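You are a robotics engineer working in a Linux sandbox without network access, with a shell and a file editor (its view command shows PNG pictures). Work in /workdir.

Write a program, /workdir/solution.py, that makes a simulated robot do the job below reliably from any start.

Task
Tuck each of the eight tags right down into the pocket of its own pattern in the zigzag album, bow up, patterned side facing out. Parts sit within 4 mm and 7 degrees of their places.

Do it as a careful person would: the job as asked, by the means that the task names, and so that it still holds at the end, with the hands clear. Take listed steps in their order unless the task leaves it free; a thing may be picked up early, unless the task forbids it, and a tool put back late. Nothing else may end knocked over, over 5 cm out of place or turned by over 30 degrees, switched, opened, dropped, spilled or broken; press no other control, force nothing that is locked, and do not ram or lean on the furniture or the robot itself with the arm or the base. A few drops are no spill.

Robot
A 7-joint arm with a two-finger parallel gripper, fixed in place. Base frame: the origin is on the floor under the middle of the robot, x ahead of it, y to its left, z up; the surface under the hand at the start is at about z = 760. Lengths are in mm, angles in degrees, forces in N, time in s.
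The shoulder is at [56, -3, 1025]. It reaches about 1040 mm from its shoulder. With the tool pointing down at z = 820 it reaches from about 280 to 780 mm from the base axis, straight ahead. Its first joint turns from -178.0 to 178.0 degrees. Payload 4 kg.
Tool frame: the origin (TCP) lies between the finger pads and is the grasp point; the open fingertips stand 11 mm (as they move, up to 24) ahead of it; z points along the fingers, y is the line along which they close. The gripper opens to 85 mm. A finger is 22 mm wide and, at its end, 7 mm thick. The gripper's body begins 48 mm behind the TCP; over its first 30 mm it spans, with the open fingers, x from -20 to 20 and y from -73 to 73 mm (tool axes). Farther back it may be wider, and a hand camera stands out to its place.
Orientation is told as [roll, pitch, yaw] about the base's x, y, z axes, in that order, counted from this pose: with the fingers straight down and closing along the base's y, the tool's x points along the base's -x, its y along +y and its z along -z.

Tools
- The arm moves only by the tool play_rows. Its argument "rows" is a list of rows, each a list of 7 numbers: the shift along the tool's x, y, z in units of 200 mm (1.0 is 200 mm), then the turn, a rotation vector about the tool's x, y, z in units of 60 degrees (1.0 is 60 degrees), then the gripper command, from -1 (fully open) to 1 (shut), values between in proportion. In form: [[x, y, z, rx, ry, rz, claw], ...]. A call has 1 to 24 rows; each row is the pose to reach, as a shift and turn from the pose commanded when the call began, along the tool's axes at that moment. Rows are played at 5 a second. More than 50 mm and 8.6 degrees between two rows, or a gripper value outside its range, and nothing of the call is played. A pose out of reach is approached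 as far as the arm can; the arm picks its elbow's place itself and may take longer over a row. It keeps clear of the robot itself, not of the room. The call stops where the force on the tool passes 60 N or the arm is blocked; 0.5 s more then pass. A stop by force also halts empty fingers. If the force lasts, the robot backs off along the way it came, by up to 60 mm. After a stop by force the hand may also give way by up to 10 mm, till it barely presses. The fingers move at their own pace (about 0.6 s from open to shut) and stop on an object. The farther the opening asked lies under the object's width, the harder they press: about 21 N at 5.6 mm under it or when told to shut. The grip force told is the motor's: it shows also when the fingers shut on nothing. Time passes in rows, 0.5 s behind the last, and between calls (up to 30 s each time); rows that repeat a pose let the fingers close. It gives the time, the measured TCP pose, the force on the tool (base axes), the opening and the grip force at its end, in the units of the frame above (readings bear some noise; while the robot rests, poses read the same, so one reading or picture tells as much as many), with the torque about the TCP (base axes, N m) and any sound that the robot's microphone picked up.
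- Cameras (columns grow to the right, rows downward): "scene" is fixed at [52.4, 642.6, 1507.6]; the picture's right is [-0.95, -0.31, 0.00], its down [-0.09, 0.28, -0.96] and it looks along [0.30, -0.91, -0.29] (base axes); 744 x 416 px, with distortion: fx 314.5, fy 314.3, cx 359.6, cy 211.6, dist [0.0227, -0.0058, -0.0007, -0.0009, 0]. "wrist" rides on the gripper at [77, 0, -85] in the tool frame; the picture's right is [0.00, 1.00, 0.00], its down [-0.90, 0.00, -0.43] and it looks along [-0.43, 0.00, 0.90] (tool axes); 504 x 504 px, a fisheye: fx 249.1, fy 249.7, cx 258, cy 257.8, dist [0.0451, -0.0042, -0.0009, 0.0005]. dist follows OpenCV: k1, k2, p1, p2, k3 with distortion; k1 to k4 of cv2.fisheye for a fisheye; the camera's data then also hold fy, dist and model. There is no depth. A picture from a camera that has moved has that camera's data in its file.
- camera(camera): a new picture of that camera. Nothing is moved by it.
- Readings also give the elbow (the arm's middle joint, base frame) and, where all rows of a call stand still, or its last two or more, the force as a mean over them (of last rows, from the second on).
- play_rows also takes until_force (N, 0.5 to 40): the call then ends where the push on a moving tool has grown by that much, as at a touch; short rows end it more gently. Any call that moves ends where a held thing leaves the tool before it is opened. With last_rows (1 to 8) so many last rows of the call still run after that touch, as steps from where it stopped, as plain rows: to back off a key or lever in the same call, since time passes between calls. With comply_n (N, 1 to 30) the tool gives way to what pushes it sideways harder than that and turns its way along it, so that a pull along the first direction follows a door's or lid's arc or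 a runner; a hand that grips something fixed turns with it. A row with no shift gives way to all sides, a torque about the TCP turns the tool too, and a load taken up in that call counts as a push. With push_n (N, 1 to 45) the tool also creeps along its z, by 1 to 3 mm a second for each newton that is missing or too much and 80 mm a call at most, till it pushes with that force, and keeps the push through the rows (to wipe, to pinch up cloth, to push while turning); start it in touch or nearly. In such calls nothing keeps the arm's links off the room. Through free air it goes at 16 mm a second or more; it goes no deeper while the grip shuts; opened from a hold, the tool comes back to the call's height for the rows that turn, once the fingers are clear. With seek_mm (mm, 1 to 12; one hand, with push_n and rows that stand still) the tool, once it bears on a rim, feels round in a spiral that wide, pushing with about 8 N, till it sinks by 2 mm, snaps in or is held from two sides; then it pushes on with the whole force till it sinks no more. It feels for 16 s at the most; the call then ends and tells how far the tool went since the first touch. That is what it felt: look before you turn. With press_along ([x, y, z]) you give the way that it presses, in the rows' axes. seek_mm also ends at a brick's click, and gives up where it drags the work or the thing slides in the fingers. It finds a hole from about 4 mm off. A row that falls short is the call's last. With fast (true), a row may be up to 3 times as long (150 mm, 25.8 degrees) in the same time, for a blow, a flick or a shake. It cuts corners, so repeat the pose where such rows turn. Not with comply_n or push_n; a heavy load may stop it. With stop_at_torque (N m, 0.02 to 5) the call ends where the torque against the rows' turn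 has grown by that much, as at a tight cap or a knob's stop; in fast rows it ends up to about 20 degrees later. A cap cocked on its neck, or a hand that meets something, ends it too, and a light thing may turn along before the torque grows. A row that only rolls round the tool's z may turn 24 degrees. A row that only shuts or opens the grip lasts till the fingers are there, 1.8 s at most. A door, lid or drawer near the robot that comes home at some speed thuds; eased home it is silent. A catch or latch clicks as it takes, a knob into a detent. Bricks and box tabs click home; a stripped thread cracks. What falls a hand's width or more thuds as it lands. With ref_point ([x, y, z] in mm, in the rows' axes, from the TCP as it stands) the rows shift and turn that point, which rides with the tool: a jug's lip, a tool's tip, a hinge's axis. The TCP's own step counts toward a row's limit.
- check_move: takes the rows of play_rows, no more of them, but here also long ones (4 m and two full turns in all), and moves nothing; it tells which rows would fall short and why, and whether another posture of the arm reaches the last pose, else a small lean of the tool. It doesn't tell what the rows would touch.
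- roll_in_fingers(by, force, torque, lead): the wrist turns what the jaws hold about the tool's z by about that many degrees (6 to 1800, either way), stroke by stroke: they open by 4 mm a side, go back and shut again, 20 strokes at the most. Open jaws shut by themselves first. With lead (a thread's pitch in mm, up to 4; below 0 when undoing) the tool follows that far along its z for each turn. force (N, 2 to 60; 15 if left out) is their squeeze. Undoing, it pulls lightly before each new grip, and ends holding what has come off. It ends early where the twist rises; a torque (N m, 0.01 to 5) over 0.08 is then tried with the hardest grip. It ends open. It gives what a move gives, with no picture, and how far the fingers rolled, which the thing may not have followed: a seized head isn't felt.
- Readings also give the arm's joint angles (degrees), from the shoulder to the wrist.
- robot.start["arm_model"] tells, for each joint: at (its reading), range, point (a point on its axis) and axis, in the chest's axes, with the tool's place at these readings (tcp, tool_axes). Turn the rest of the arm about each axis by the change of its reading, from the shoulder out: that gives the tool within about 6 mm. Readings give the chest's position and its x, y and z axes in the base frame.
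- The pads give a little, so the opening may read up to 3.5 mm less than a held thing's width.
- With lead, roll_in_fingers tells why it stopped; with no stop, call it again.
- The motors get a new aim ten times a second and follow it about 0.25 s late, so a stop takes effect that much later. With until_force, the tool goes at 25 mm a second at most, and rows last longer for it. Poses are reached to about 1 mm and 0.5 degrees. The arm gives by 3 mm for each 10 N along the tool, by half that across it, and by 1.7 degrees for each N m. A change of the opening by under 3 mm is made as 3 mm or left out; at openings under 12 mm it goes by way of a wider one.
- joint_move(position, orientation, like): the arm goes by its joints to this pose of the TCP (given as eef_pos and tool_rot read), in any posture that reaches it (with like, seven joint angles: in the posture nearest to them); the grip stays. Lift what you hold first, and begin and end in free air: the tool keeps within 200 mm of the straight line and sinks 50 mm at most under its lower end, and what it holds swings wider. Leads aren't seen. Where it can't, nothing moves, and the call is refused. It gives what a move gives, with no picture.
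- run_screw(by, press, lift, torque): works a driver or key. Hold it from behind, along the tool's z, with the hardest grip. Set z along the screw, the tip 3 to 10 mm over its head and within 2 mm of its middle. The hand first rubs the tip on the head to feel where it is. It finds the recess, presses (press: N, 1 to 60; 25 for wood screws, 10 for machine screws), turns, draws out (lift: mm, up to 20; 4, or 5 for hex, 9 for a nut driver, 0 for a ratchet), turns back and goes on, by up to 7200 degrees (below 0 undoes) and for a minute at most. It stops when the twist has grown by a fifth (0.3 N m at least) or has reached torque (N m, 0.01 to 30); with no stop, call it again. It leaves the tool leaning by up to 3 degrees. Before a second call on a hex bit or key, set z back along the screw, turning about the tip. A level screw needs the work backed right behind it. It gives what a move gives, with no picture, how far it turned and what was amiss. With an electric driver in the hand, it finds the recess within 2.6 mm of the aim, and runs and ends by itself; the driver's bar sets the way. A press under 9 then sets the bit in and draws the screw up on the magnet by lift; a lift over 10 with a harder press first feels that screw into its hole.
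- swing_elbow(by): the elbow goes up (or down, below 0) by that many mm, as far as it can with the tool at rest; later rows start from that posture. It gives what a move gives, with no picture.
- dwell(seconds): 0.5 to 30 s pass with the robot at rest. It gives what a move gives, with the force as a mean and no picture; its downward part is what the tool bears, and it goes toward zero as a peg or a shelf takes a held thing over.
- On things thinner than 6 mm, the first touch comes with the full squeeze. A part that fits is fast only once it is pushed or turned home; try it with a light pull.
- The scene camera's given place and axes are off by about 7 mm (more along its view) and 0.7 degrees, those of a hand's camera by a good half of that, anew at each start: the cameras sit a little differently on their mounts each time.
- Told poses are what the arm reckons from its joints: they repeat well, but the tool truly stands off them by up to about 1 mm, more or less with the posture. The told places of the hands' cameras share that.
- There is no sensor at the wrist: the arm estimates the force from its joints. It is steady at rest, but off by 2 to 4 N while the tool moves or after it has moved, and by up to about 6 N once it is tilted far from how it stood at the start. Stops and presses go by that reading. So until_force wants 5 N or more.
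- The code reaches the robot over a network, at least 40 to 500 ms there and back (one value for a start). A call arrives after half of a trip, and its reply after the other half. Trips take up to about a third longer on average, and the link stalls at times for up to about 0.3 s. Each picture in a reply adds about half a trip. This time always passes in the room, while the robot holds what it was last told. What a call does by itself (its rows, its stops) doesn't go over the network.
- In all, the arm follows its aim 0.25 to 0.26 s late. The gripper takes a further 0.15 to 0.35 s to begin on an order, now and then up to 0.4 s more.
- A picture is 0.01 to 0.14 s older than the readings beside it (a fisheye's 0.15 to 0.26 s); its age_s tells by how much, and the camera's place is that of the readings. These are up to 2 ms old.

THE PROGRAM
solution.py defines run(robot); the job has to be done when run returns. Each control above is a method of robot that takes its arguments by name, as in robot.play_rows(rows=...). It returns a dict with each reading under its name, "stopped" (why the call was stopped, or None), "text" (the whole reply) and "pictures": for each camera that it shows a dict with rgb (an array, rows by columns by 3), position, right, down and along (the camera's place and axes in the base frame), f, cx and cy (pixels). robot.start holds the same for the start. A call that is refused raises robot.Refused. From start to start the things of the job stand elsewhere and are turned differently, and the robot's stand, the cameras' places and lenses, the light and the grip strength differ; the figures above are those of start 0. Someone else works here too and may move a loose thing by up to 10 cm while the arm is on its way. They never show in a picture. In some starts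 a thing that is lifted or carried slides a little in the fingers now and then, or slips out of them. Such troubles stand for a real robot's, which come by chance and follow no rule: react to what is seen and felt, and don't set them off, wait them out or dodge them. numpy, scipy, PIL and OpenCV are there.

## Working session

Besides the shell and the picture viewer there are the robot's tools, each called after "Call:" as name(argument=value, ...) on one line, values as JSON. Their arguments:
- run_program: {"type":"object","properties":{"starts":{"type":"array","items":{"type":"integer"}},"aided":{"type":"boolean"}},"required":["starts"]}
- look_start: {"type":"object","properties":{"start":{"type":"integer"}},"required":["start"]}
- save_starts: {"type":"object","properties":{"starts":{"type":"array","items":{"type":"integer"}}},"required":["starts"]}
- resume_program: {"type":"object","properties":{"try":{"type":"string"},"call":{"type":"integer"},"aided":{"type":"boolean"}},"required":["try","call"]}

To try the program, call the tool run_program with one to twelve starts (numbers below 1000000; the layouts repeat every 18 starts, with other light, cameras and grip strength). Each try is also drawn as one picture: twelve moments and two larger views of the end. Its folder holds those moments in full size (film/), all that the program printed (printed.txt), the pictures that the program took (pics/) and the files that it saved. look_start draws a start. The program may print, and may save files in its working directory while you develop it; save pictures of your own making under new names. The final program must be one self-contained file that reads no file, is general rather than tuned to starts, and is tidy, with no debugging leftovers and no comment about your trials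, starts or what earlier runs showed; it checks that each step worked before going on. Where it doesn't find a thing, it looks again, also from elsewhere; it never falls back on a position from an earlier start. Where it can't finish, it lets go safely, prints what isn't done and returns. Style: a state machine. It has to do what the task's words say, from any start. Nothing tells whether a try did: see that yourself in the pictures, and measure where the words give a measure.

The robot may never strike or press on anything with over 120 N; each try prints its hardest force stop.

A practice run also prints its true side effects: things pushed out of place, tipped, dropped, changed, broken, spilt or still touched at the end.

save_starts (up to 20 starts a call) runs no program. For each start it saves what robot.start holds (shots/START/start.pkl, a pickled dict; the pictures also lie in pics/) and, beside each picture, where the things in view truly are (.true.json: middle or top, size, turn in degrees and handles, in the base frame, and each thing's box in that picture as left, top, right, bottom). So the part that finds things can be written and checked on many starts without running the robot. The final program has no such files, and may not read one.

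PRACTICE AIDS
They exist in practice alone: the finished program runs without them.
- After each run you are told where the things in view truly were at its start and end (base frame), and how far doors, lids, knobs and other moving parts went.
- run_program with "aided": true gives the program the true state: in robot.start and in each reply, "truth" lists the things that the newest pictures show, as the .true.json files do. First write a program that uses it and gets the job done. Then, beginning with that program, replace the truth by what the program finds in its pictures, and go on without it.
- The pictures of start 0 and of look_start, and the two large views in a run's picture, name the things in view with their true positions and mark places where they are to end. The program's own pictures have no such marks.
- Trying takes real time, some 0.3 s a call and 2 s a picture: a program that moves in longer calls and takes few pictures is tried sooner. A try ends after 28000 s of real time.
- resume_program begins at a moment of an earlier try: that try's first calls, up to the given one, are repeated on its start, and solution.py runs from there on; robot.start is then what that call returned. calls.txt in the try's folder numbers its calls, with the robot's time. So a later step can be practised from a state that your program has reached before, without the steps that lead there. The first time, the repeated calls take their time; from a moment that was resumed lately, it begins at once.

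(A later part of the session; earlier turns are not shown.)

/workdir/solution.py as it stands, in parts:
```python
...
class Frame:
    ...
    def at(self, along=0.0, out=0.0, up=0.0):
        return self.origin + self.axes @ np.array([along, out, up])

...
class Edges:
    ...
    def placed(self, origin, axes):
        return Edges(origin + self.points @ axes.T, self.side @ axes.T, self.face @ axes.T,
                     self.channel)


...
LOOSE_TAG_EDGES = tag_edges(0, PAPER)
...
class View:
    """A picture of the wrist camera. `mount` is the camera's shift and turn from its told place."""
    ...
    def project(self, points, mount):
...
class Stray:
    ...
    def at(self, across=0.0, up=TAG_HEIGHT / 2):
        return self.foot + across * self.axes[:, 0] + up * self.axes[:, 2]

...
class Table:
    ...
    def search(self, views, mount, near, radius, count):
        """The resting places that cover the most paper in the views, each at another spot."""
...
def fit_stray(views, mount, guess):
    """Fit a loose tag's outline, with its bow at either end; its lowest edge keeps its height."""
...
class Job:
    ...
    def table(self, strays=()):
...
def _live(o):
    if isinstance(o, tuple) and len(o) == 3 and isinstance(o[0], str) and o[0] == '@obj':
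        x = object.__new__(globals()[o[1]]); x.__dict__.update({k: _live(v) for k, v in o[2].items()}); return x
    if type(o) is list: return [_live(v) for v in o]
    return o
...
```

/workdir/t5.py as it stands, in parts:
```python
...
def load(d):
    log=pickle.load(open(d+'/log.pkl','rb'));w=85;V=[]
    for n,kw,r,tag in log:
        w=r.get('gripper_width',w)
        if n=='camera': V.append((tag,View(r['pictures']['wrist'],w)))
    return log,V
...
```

Call:
resume_program(try="012_start13", call=188, aided=true)

```text
start 13: the program ran to its end; ended at 892 s after 370 calls; force stops 0; side effects: tuck red on the floor; picture: runs/016_start13/film.png
truly, at the start (base frame, mm): teal pocket tag middle [547.0, -4.0, 822.0], turned -133.0 degrees; pink pocket tag middle [472.0, -77.0, 822.0], turned -133.0 degrees; yellow pocket tag middle [614.0, 75.0, 822.0], turned -133.0 degrees; black pocket tag middle [401.0, -153.0, 822.0], turned 47.0 degrees; purple pocket tag middle [582.0, 34.0, 822.0], turned -133.0 degrees; green pocket tag middle [365.0, -191.0, 822.0], turned -133.0 degrees; red pocket tag middle [440.0, -118.0, 822.0], turned -133.0 degrees; blue pocket tag middle [511.0, -42.0, 822.0], turned 47.0 degrees; pocket album middle [633.0, -208.0, 812.0], turned -135.0 degrees; metal table lamp middle [732.0, -470.0, 1081.0], turned -135.0 degrees; slotted batten middle [491.0, -60.0, 773.0], turned -133.0 degrees; album cover middle [496.0, -568.0, 822.0], turned to 139.3 degrees (shut 0.0, open 194.0); lamp shade middle [732.0, -470.0, 1289.0], turned to 0.0 degrees (shut 0.0, open 360.0)
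truly, at the end (base frame, mm): teal pocket tag middle [775.0, -86.0, 844.0], turned -153.0 degrees; pink pocket tag middle [726.0, -110.0, 844.0], turned -153.0 degrees; yellow pocket tag middle [686.0, -151.0, 844.0], turned -117.0 degrees; black pocket tag middle [661.0, -198.0, 844.0], turned -117.0 degrees; purple pocket tag middle [621.0, -229.0, 835.0], turned -153.0 degrees; green pocket tag middle [573.0, -2.0, 761.0], turned 175.0 degrees; red pocket tag middle [508.0, 140.0, 1.0], turned 40.0 degrees; blue pocket tag middle [510.0, -348.0, 844.0], turned -117.0 degrees; slotted batten middle [380.0, -147.0, 773.0], turned -135.0 degrees; pocket album middle [635.0, -210.0, 812.0], turned -135.0 degrees
truly, parts that move: album cover turns from 0 (shut) to 194 (open) degrees: 139.3 at the start, 139.3 to 139.3 on the way, 139.3 at the end; lamp shade turns from 0 (shut) to 360 (open) degrees: 0 at the start, 0 to 0 on the way, 0 at the end; lamp button slides from 0 (shut) to 4 (open) mm: -0 at the start, -0 to -0 on the way, -0 at the end; pink page turns from 0 (shut) to 186 (open) degrees: 10.6 at the start, 10.6 to 10.6 on the way, 10.6 at the end; teal page turns from 0 (shut) to 182 (open) degrees: 6.8 at the start, 6.8 to 6.8 on the way, 6.8 at the end
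```

```bash
cd /workdir && cat runs/016_start13/dev.txt | grep -v "stray fit" | cut -c1-200 | head -150
```

```text
== find_strays after call 188
batten 0.65 [  2.4 212.6  -0. ] 2.4
rim 0.088 [  0. 261.   0.] 0.0
search 0.87
search 0.801
search 0.244
search 0.02
search 0.008
search 0.853
examine [ 22.9 108.5   1.1] slope 0 yaw 357 up 0.0 support 0.8 0.08 6 | pink err [-0.77 -2.69  0.24] tilt 90 yaw 177
search 0.853
examine [-95.8 101.4   0.9] slope 0 yaw 6 up -0.0 support 0.46 0.18 1 | red  err [-0.77 -0.19 -9.95] tilt 80 yaw 185
search 0.804
examine [-95.1 101.1   0.9] slope 0 yaw 6 up -0.0 support 0.4 0.17 1 | red  err [ 0.01 -0.47 -9.96] tilt 80 yaw 185
search 0.827
examine [ 22.8 109.1   1. ] slope 0 yaw 357 up 0.0 support 0.8 0.09 6 | pink err [-0.85 -2.15  0.23] tilt 90 yaw 177
== clear_lane after call 220
batten grip 50.1 [-0.1, 0.3, -0.7]
batten slid 50.1 [2.7, 1.7, 0.7] None
batten 0.77 [-138.1  228.7    0. ] -0.0
== steer after call 234
search 0.855
examine [ 23.  111.8   1.1] slope 0 yaw 357 up 0.0 support 0.76 0.09 6 | pink err [-0.67  0.57  0.29] tilt 90 yaw 177
steer -123 -146 lane -136 twist -175 lacking 185.2
stroke True 0.3 0 [0.0, 0.3, 0.5]
  drawn [-0.7, -2.1, 4.6] 
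== steer after call 244
search 0.957
examine [116.  117.7   1.1] slope 0 yaw 358 up 0.0 support 0.8 0.06 6 | pink err [-0.93 -1.5   0.26] tilt 90 yaw 177
steer -30 -140 lane -136 twist -175 lacking 179.3
stroke True 0.1 0 [0.7, -0.1, -0.2]
  drawn [-0.6, -1.6, 4.4] 
== steer after call 255
search 0.76
examine [143.7 123.    1. ] slope 0 yaw 358 up 0.0 support 0.78 0.06 6 | pink err [-0.07  0.68  0.21] tilt 90 yaw 177
steer -2 -135 lane -136 twist -175 lacking 174.0
stroke True 2.9 0.0 [0.2, 0.9, 5.2]
  drawn [1.7, 0.5, 3.9] 
== steer after call 267
search 0.884
examine [141.6 123.4   1.1] slope 0 yaw 310 up 0.0 support 0.8 0.06 6 | pink err [-2.85 -1.03  0.27] tilt 90 yaw 130
steer -2 -135 lane -136 twist -128 lacking 164.9
stroke True 1.5 0.0 [-0.5, 1.9, 3.1]
  drawn [1.0, -0.9, 3.0] 
== steer after call 279
search 0.882
examine [141.3 132.2   1. ] slope 0 yaw 266 up -0.0 support 0.8 0.09 6 | pink err [-3.04  0.7   0.18] tilt 90 yaw 85
steer -1 -129 lane -136 twist -83 lacking 137.4
stroke True 0.4 0.0 [0.8, 0.1, -0.8]
  drawn [0.9, -0.6, 3.8] 
== steer after call 291
search 0.961
examine [148.7 136.8   1.1] slope 0 yaw 215 up -0.0 support 0.8 0.11 6 | pink err [-2.02  1.75  0.31] tilt 90 yaw 35
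steer 4 -127 lane -136 twist -33 lacking 113.2
stroke True -0.1 0.0 [0.8, 0.0, 1.5]
  drawn [1.5, 0.5, 3.8] 
== steer after call 302
search 0.952
examine [155.7 138.    1.1] slope 0 yaw 179 up -0.0 support 0.81 0.09 6 | pink err [-0.7   2.87  0.24] tilt 90 yaw 359
steer 9 -126 lane -136 twist 3 lacking 107.0
stroke True 0.0 0 [1.6, 0.4, 0.5]
  drawn [3.3, -0.8, 3.9] 
== steer after call 313
search 0.665
examine [157.2 220.5   1. ] slope 0 yaw 180 up -0.0 support 0.81 0.08 6 | pink err [-0.45  2.62  0.22] tilt 90 yaw 359
steer 11 -44 lane -136 twist 3 lacking 24.5
stroke True -0.1 0 [0.3, 0.2, -0.8]
  drawn [2.6, -0.7, 3.3] 
== steer after call 324
search 0.733
examine [157.1 237.8   1. ] slope 0 yaw 180 up -0.0 support 0.79 0.1 6 | pink err [-1.15  2.24  0.21] tilt 90 yaw 359
steer 11 -27 lane -136 twist 3 lacking 7.2
stroke True 0.1 0 [-0.6, 0.3, -0.5]
  drawn [1.8, -1.0, 2.3] 
== steer after call 335
search 0.595
examine [158.2 243.    1.1] slope 0 yaw 179 up -0.0 support 0.81 0.09 6 | pink err [-0.65  2.44  0.24] tilt 90 yaw 359
steer 12 -22 lane -136 twist 3 lacking 2.0
== pinch after call 340
level [90.3, 68.7, 57.2, 106.9, 46.4, 53.7, -46.7] [67.0, 394.0, 1173.2]
grip stray 1.6 [1.3, 0.2, -3.2] [81.9, 95.4, 46.7, 93.6, 37.9, 50.5, -60.9]
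upright [-0.6, 38.3, -10.6, 54.5, 8.2, 89.6, 35.6] 1.6
slide 3.177312124470504
album from lift 0.68 25 [-0.58 -0.36  0.11]
slide 2.927550069075039
align 0.45 33 [ 0.78 -0.56  0.16] [1.3, 55.2, 35.8, 37.2, -28.6, 89.1, -133.8] [-0.5, 1.5, -2.2]
enter 0.0 78.9 [-0.8, -0.5, 0.8] stopped in row 8
slide 2.6777880136795744
enter 2.5 80.1 [1.0, 0.1, -0.7] stopped in row 8
slide 2.6777880136795744
enter -2.5 35.7 [0.6, 0.0, -1.4] 
seat -0.0 [0.4, 0.3, -0.3] stopped in row 6
tucked 6 [-1.3  0.  -0.7] 0.97
== find_strays after call 367
batten 0.9 [-137.7  228.7   -0. ] -0.1
search 0.742
search 0.261
search 0.023
search 0.011
search 0.929
examine [-96.3 102.2   0.9] slope 0 yaw 5 up -0.0 support 0.42 0.18 1 | red  err [-0.77 -0.25 -9.97] tilt 80 yaw 185
search 0.814
examine [-95.4 102.4   0.9] slope 0 yaw 6 up -0.0 support 0.42 0.15 1 | red  err [ 0.12 -0.01 -9.96] tilt 80 yaw 185
search 0.881
examine [-96.8 102.4   0.9] slope 0 yaw 6 up -0.0 support 0.46 0.13 1 | red  err [-1.26 -0.05 -9.94] tilt 80 yaw 185
search 0.902
examine [-93.9 102.6   0.9] slope 0 yaw 9 up -0.0 support 0.48 0.18 1 | red  err [ 1.7   0.18 -9.94] tilt 80 yaw 185
== clear_lane after call 399
== steer after call 399
search 0.905
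examine [-96.8 102.1   0.9] slope 0 yaw 5 up -0.0 support 0.41 0.17 1 | red  err [-1.28 -0.3  -9.94] tilt 80 yaw 185
steer -243 -156 lane -137 twist 175 lacking 195.1
stroke True 7.7 0 [1.2, 1.3, -0.6]
  drawn [1.4, 0.5, -1.0] 
== steer after call 410
search 0.931
examine [-93.8 102.5   0.9] slope 0 yaw 8 up -0.0 support 0.49 0.19 1 | red  err [ 1.74  0.08 -9.92] tilt 81 yaw 185
steer -240 -156 lane -137 twist 172 lacking 194.6
stroke True 7.4 0 [0.7, 0.7, 0.2]
  drawn [1.3, 0.3, -2.0] 
== steer after call 421
search 0.852
examine [-96.7 102.8   0.9] slope 0 yaw 5 up -0.0 support 0.41 0.19 1 | red  err [-1.83 -0.28 -9.94] tilt 81 yaw 185
steer -243 -155 lane -137 twist 175 lacking 194.4
stroke True 7.5 0 [0.2, 0.0, -0.5]
  drawn [1.0, -0.3, -1.5] 
== steer after call 432
search 0.909
examine [-99.5 109.3   1. ] slope 0 yaw 359 up 0.0 support 0.6 0.09 1 | red  err [ 0.35 -0.17 -0.82] tilt 90 yaw 178
steer -245 -149 lane -137 twist -179 lacking 188.0
stroke True 1.3 0 [0.6, -0.1, -1.1]
  drawn [-1.4, -0.5, 5.4] 
== steer after call 443
search 0.84
examine [  4.5 116.1   1. ] slope 0 yaw 3 up 0.0 support 0.6 0.13 1 | red  err [-0.21  0.27 -0.83] tilt 90 yaw 183
steer -141 -142 lane -137 twist 176 lacking 180.9
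stroke True 1.4 0 [0.8, 0.8, -1.1]
  drawn [-1.9, -1.7, 4.0] 
== steer after call 454
search 0.865
examine [111.2 116.7   0.9] slope 0 yaw 3 up -0.0 support 0.68 0.11 1 | red  err [-0.25 -3.4  -0.88] tilt 90 yaw 182
steer -35 -141 lane -137 twist 177 lacking 180.0
stroke True 1.3 0 [1.1, -0.2, -0.7]
  drawn [0.2, -0.3, 3.4] 
== steer after call 465
search 0.864
examine [142.7 125.3   1. ] slope 0 yaw 3 up 0.0 support 0.62 0.1 1 | red  err [ 0.09  0.77 -0.85] tilt 90 yaw 182
steer -3 -132 lane -137 twist 177 lacking 171.3
stroke True 1.4 0.0 [2.3, 0.8, -2.0]
  drawn [-0.3, 1.6, 3.1] 
```

```bash
cd /workdir && cat runs/016_start13/dev.txt | grep -v "stray fit\|^search" | cut -c1-160 | tail -n +124 | head -120; wc -l runs/016_start13/dev.txt
```

```text
steer 0 -131 lane -137 twist 19 lacking 114.0
stroke True 4.1 0.0 [0.7, 0.2, 3.0]
  drawn [0.7, 1.7, 4.5] 
== steer after call 500
examine [145.3 133.9   0.9] slope 0 yaw 193 up 0.0 support 0.7 0.11 1 | red  err [-0.73  2.91 -0.9 ] tilt 91 yaw 12
steer 0 -131 lane -137 twist -13 lacking 112.4
stroke True 3.3 0.0 [0.5, 0.5, 1.6]
  drawn [0.2, -0.8, 2.8] 
== steer after call 511
examine [146.  134.3   1. ] slope 0 yaw 171 up 0.0 support 0.66 0.12 1 | red  err [-0.74  2.59 -0.85] tilt 91 yaw 351
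steer 0 -130 lane -137 twist 9 lacking 111.7
stroke True 1.4 0 [0.4, 1.1, -0.9]
  drawn [2.3, -1.1, 2.6] 
== steer after call 522
examine [140.5 243.1   0.9] slope 0 yaw 187 up 0.0 support 0.71 0.12 1 | red  err [-0.58  3.25 -0.87] tilt 91 yaw 6
steer -5 -22 lane -137 twist -7 lacking 2.8
== pinch after call 527
level [63.1, 50.2, 7.9, 121.8, 82.2, 84.9, 99.2] [210.9, 285.8, 1293.0]
grip stray 1.6 [1.5, 1.4, -4.6] [58.5, 83.9, 9.0, 106.6, 85.6, 80.2, 80.6]
Stopped: the hand could not be brought upright
== restore_batten after call 536
batten 0.64 [-138.5  229.9   -0. ] -0.3
batten 0.86 [-138.5  229.7   -0. ] -0.8
batten 0.74 [-138.4  229.8   -0. ] -0.3
Not done: the batten is not back in its place.
Not done: 2 of the 8 pockets have no tag.
248 runs/016_start13/dev.txt
```

View /workdir/runs/016_start13/film.png

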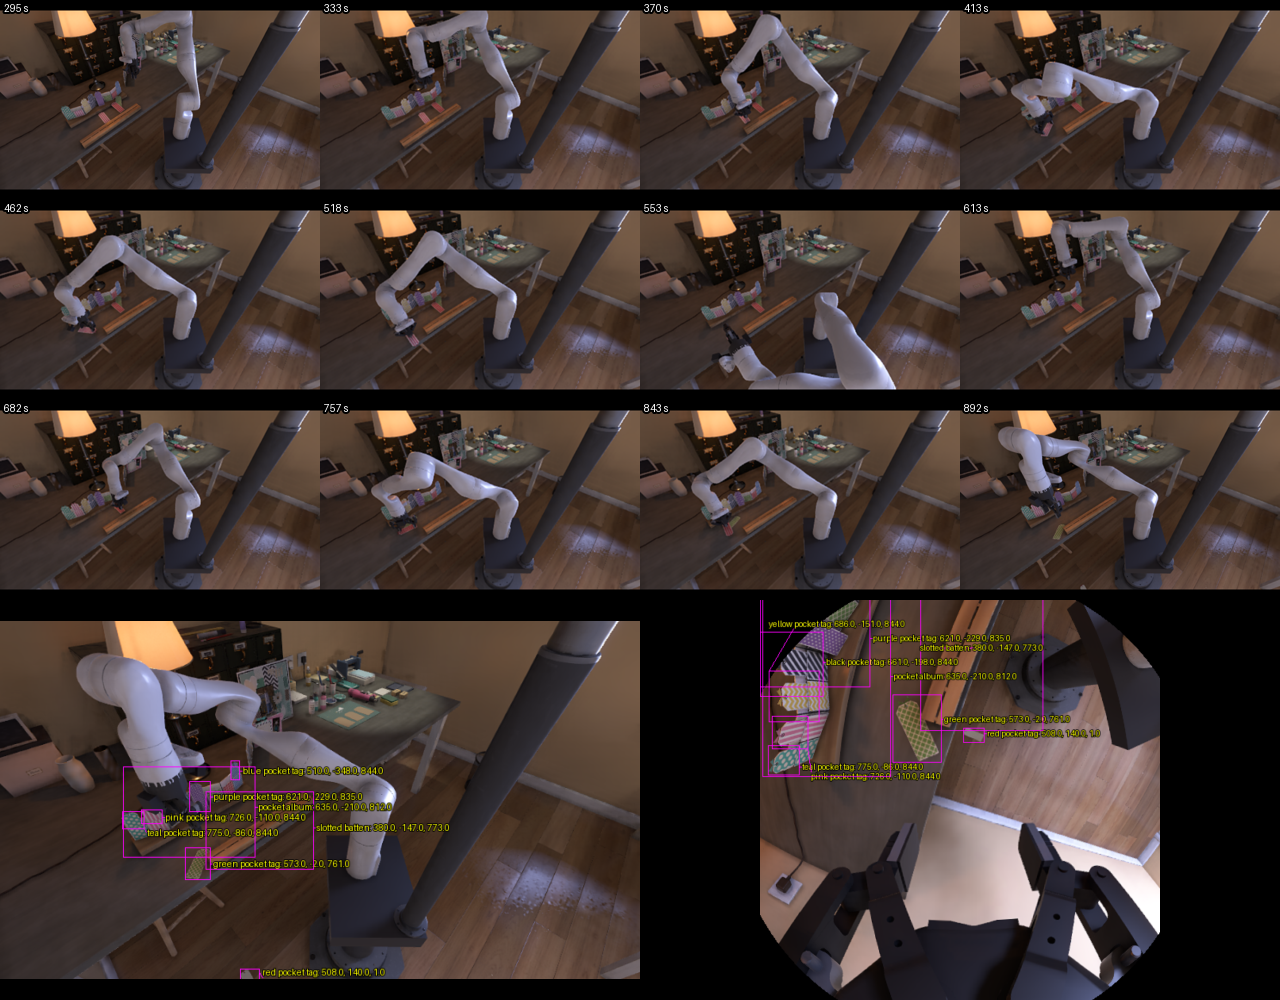

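```bash
cd /workdir && tail -n 32 runs/016_start13/calls.txt | cut -c1-220 | head -14; python3 - <<'E'
import pickle,numpy as np
log=pickle.load(open('runs/016_start13/log.pkl','rb'))
for i,(n,kw,r,tag) in enumerate(log):
    if tag=='pinch': print(i+188,n,{k:np.round(v,1).tolist() for k,v in kw.items() if k!='rows'},r.get('stopped'),r.get('clock'),r.get('joint angles'),r.get('gripper_width'), r['text'][:160].replace('\n',' ') if n=='joint_move' else '')
E
```

```text
526 852.9 s play_rows
527 853.1 s camera
528 854.8 s play_rows
529 856.3 s play_rows
530 860.8 s joint_move
531 863.2 s play_rows
532 863.3 s camera
533 866.1 s play_rows
534 868.1 s play_rows
535 870.6 s play_rows
536 871.8 s play_rows
537 875.9 s play_rows
538 877.4 s play_rows
539 878.4 s play_rowsTraceback (most recent call last):
  File "<stdin>", line 4, in <module>
    return _wrapfunc(a, 'round', decimals=decimals, out=out)
    return _wrapit(obj, method, *args, **kwds)
    result = getattr(arr, method)(*args, **kwds)
numpy._core._exceptions._UFuncOutputCastingError: Cannot cast ufunc 'multiply' output from dtype('float64') to dtype('bool') with casting rule 'same_kind'
```

```bash
cd /workdir && python3 - <<'E'
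import pickle,numpy as np
log=pickle.load(open('runs/016_start13/log.pkl','rb'))
for i,(n,kw,r,tag) in enumerate(log):
    if tag in('pinch','restore_batten') and n!='camera': print(i+188,n,{k:np.round(np.array(v,float),1).tolist() for k,v in kw.items() if k!='rows'},(r.get('stopped') or '')[:150],r.get('joint angles'),r.get('gripper_width'), r['text'][:200].replace('\n',' ') if n=='joint_move' else '')
E
```

```text
341 play_rows {'fast': 1.0}  [-15.5, 28.0, -36.3, 81.5, 28.3, 71.4, 109.5] 0.0 
342 play_rows {'fast': 1.0}  [-15.5, 28.0, -36.3, 81.5, 28.3, 71.4, 109.5] 26.0 
343 joint_move {'position': [520.3, 138.4, 982.6], 'orientation': [90.0, 0.0, -138.7], 'like': [49.5, 10.0, 0.0, 90.0, 0.0, 80.0, 0.0]}  [90.3, 68.7, 57.2, 106.9, 46.4, 53.7, -46.7] 26.0 clock: 552.6 eef_pos: [520.1, 138.0, 981.9] tool_rot: [89.9, 0.0, -138.7] contact_force: [2.5, -0.6, -4.2] torque: [-0.58, -0.71, -0.47] gripper_width: 26.0 gripper_force: 0.0 joint angles: [90.3, 68.
344 play_rows {'fast': 1.0}  [84.9, 94.1, 44.4, 92.0, 35.8, 55.5, -59.4] 26.0 
346 play_rows {'until_force': 10.0}  [81.8, 95.4, 46.7, 93.6, 37.9, 50.5, -60.9] 26.0 
347 play_rows {'fast': 1.0}  [81.9, 95.4, 46.7, 93.6, 37.9, 50.5, -60.9] 1.6 
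348 play_rows {'fast': 1.0}  [87.1, 70.7, 60.4, 108.6, 48.9, 47.4, -48.5] 1.6 
349 joint_move {'position': [620.5, 31.6, 1036.1], 'orientation': [0.0, -2.5, -136.2], 'like': [3.7, 10.0, 0.0, 90.0, 0.0, 80.0, 0.0]}  [-0.6, 38.3, -10.6, 54.5, 8.2, 89.6, 35.6] 1.6 clock: 568.8 eef_pos: [621.0, 31.2, 1035.0] tool_rot: [0.3, -2.5, -136.4] contact_force: [1.2, 0.2, -2.5] torque: [-0.03, 0.17, -0.13] gripper_width: 1.6 gripper_force: 20.9 joint angles: [-0.6, 38.3,
528 play_rows {'fast': 1.0}  [-19.1, 29.1, -38.2, 80.5, 29.5, 71.7, 111.9] 0.0 
529 play_rows {'fast': 1.0}  [-19.1, 29.1, -38.2, 80.5, 29.5, 71.7, 111.9] 26.0 
530 joint_move {'position': [498.6, 115.6, 982.3], 'orientation': [-90.0, 0.0, 51.3], 'like': [50.2, 10.0, 0.0, 90.0, 0.0, 80.0, 0.0]}  [63.1, 50.2, 7.9, 121.8, 82.2, 84.9, 99.2] 26.0 clock: 860.8 eef_pos: [498.7, 115.7, 982.4] tool_rot: [-89.9, 0.2, 51.1] contact_force: [1.7, 0.1, -4.7] torque: [-0.62, -0.78, -0.43] gripper_width: 26.0 gripper_force: 0.1 joint angles: [63.1, 50.2,
531 play_rows {'fast': 1.0}  [62.2, 83.8, 5.9, 106.0, 80.9, 82.6, 81.5] 26.0 
533 play_rows {'until_force': 10.0}  [58.5, 83.9, 9.0, 106.6, 85.6, 80.2, 80.6] 26.0 
534 play_rows {'fast': 1.0}  [58.5, 83.9, 9.0, 106.6, 85.6, 80.2, 80.6] 1.6 
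535 play_rows {'fast': 1.0}  [60.1, 50.7, 12.5, 122.4, 87.6, 80.8, 97.7] 1.6 
536 play_rows {'fast': 1.0}  [60.3, 45.7, 12.8, 122.8, 87.8, 81.4, 102.2] 1.6 
537 play_rows {'fast': 1.0}  [-25.1, 70.9, -117.1, 82.9, 72.1, 117.5, 175.5] 65.7 
538 play_rows {'fast': 1.0}  [-24.9, 70.8, -116.9, 82.8, 72.1, 117.5, 175.4] 65.7 
539 play_rows {}  [-24.9, 69.6, -117.2, 82.1, 71.5, 117.7, 175.1] 65.7 
540 play_rows {'fast': 1.0}  [-25.0, 69.6, -117.3, 82.5, 71.3, 117.7, 175.3] 65.7 
542 play_rows {'fast': 1.0}  [-25.1, 69.7, -117.3, 82.8, 71.3, 117.6, 175.1] 65.7 
544 play_rows {'fast': 1.0}  [-25.1, 69.7, -117.4, 83.0, 71.2, 117.6, 175.4] 65.7 
545 play_rows {'fast': 1.0}  [-25.1, 69.7, -117.4, 83.0, 71.2, 117.6, 175.4] 65.7 
546 play_rows {}  [-25.2, 68.5, -117.7, 82.4, 70.4, 117.9, 175.0] 65.7 
547 play_rows {'fast': 1.0}  [-25.2, 68.6, -117.7, 82.6, 70.4, 117.9, 175.3] 65.7 
549 play_rows {'fast': 1.0}  [-25.3, 68.6, -117.7, 82.9, 70.3, 117.8, 175.1] 65.7 
551 play_rows {'fast': 1.0}  [-25.5, 68.6, -118.0, 83.6, 70.4, 117.6, 175.2] 65.7 
552 play_rows {'fast': 1.0}  [-25.5, 68.6, -118.0, 83.6, 70.4, 117.6, 175.2] 65.7 
553 play_rows {}  [-25.3, 67.8, -118.1, 82.9, 69.9, 117.9, 175.3] 65.7 
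554 play_rows {'fast': 1.0}  [-25.4, 67.9, -118.1, 83.2, 69.8, 117.8, 175.1] 65.7 
556 play_rows {'fast': 1.0}  [-25.5, 67.9, -118.2, 83.4, 69.8, 117.8, 175.4] 65.7 
```

```bash
cd /workdir && cat > t23.py <<'E'
from t5 import *
import solution as S
d='runs/016_start13';log=pickle.load(open(d+'/log.pkl','rb'));st=pickle.load(open(d+'/states.pkl','rb'))
ims=[]
for calls,name,plain in st:
    if name=='steer' and calls in(234,302,313,335):
        job=S._live(plain);k=calls-188
        V=[(View(r['pictures']['wrist'],0),r) for n,kw,r,t in log[k+1:k+7] if n=='camera'][:2]
        t=[t for t in V[0][1]['truth'] if t['name'].startswith('pink po')][0]
        views=[v for v,r in V]
        g=job.table().search(views,job.mount,job.stray.at(),100,1)[0];s=fit_stray(views,job.mount,g)
        E=LOOSE_TAG_EDGES.placed(s.foot,s.axes);v=views[0];c=v.project(s.at(),job.mount).astype(int)
        row=[]
        for im in ((np.clip(v.rgb/255*1.3,0,1)**.8*255),np.dstack([np.clip((v.channels[2]-200)*2.5,0,255)]*3)):
            im=cv2.resize(im[c[1]-70:c[1]+70,c[0]-40:c[0]+40].astype(np.uint8),None,fx=5,fy=5,interpolation=cv2.INTER_CUBIC)
            for p in (v.project(E.points,job.mount)-c+(40,70)+.5)*5: cv2.circle(im,(int(p[0]),int(p[1])),1,(0,255,0),-1)
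            row.append(im)
        ims.append(np.hstack(row))
Image.fromarray(np.hstack(ims[::2])).save('v/a.png')
E
python3 t23.py
```

```text
search 0.855
  stray fit 0.76 [ 2.7  0.2  0.3 -0.2 -0.2 -2.5]
  stray fit 0.64 [ 2.7  0.2  0.2 -0.1 -0.1 -2.7]
search 0.952
  stray fit 0.68 [-0.8  0.7  0.2 -0.1 -0.2 -0.7]
  stray fit 0.81 [-1.8  1.8  0.3 -0.1 -0.2 -0.5]
search 0.665
  stray fit 0.81 [ 0.1  5.   0.2 -0.2 -0.2 -0.5]
  stray fit 0.62 [ 1.3  3.7  0.2 -0.1 -0.1 -0.6]
search 0.595
  stray fit 0.71 [ 2.2  2.2  0.2 -0.1 -0.2 -0.7]
  stray fit 0.81 [ 1.7  2.8  0.3 -0.2 -0.2 -0.6]
```

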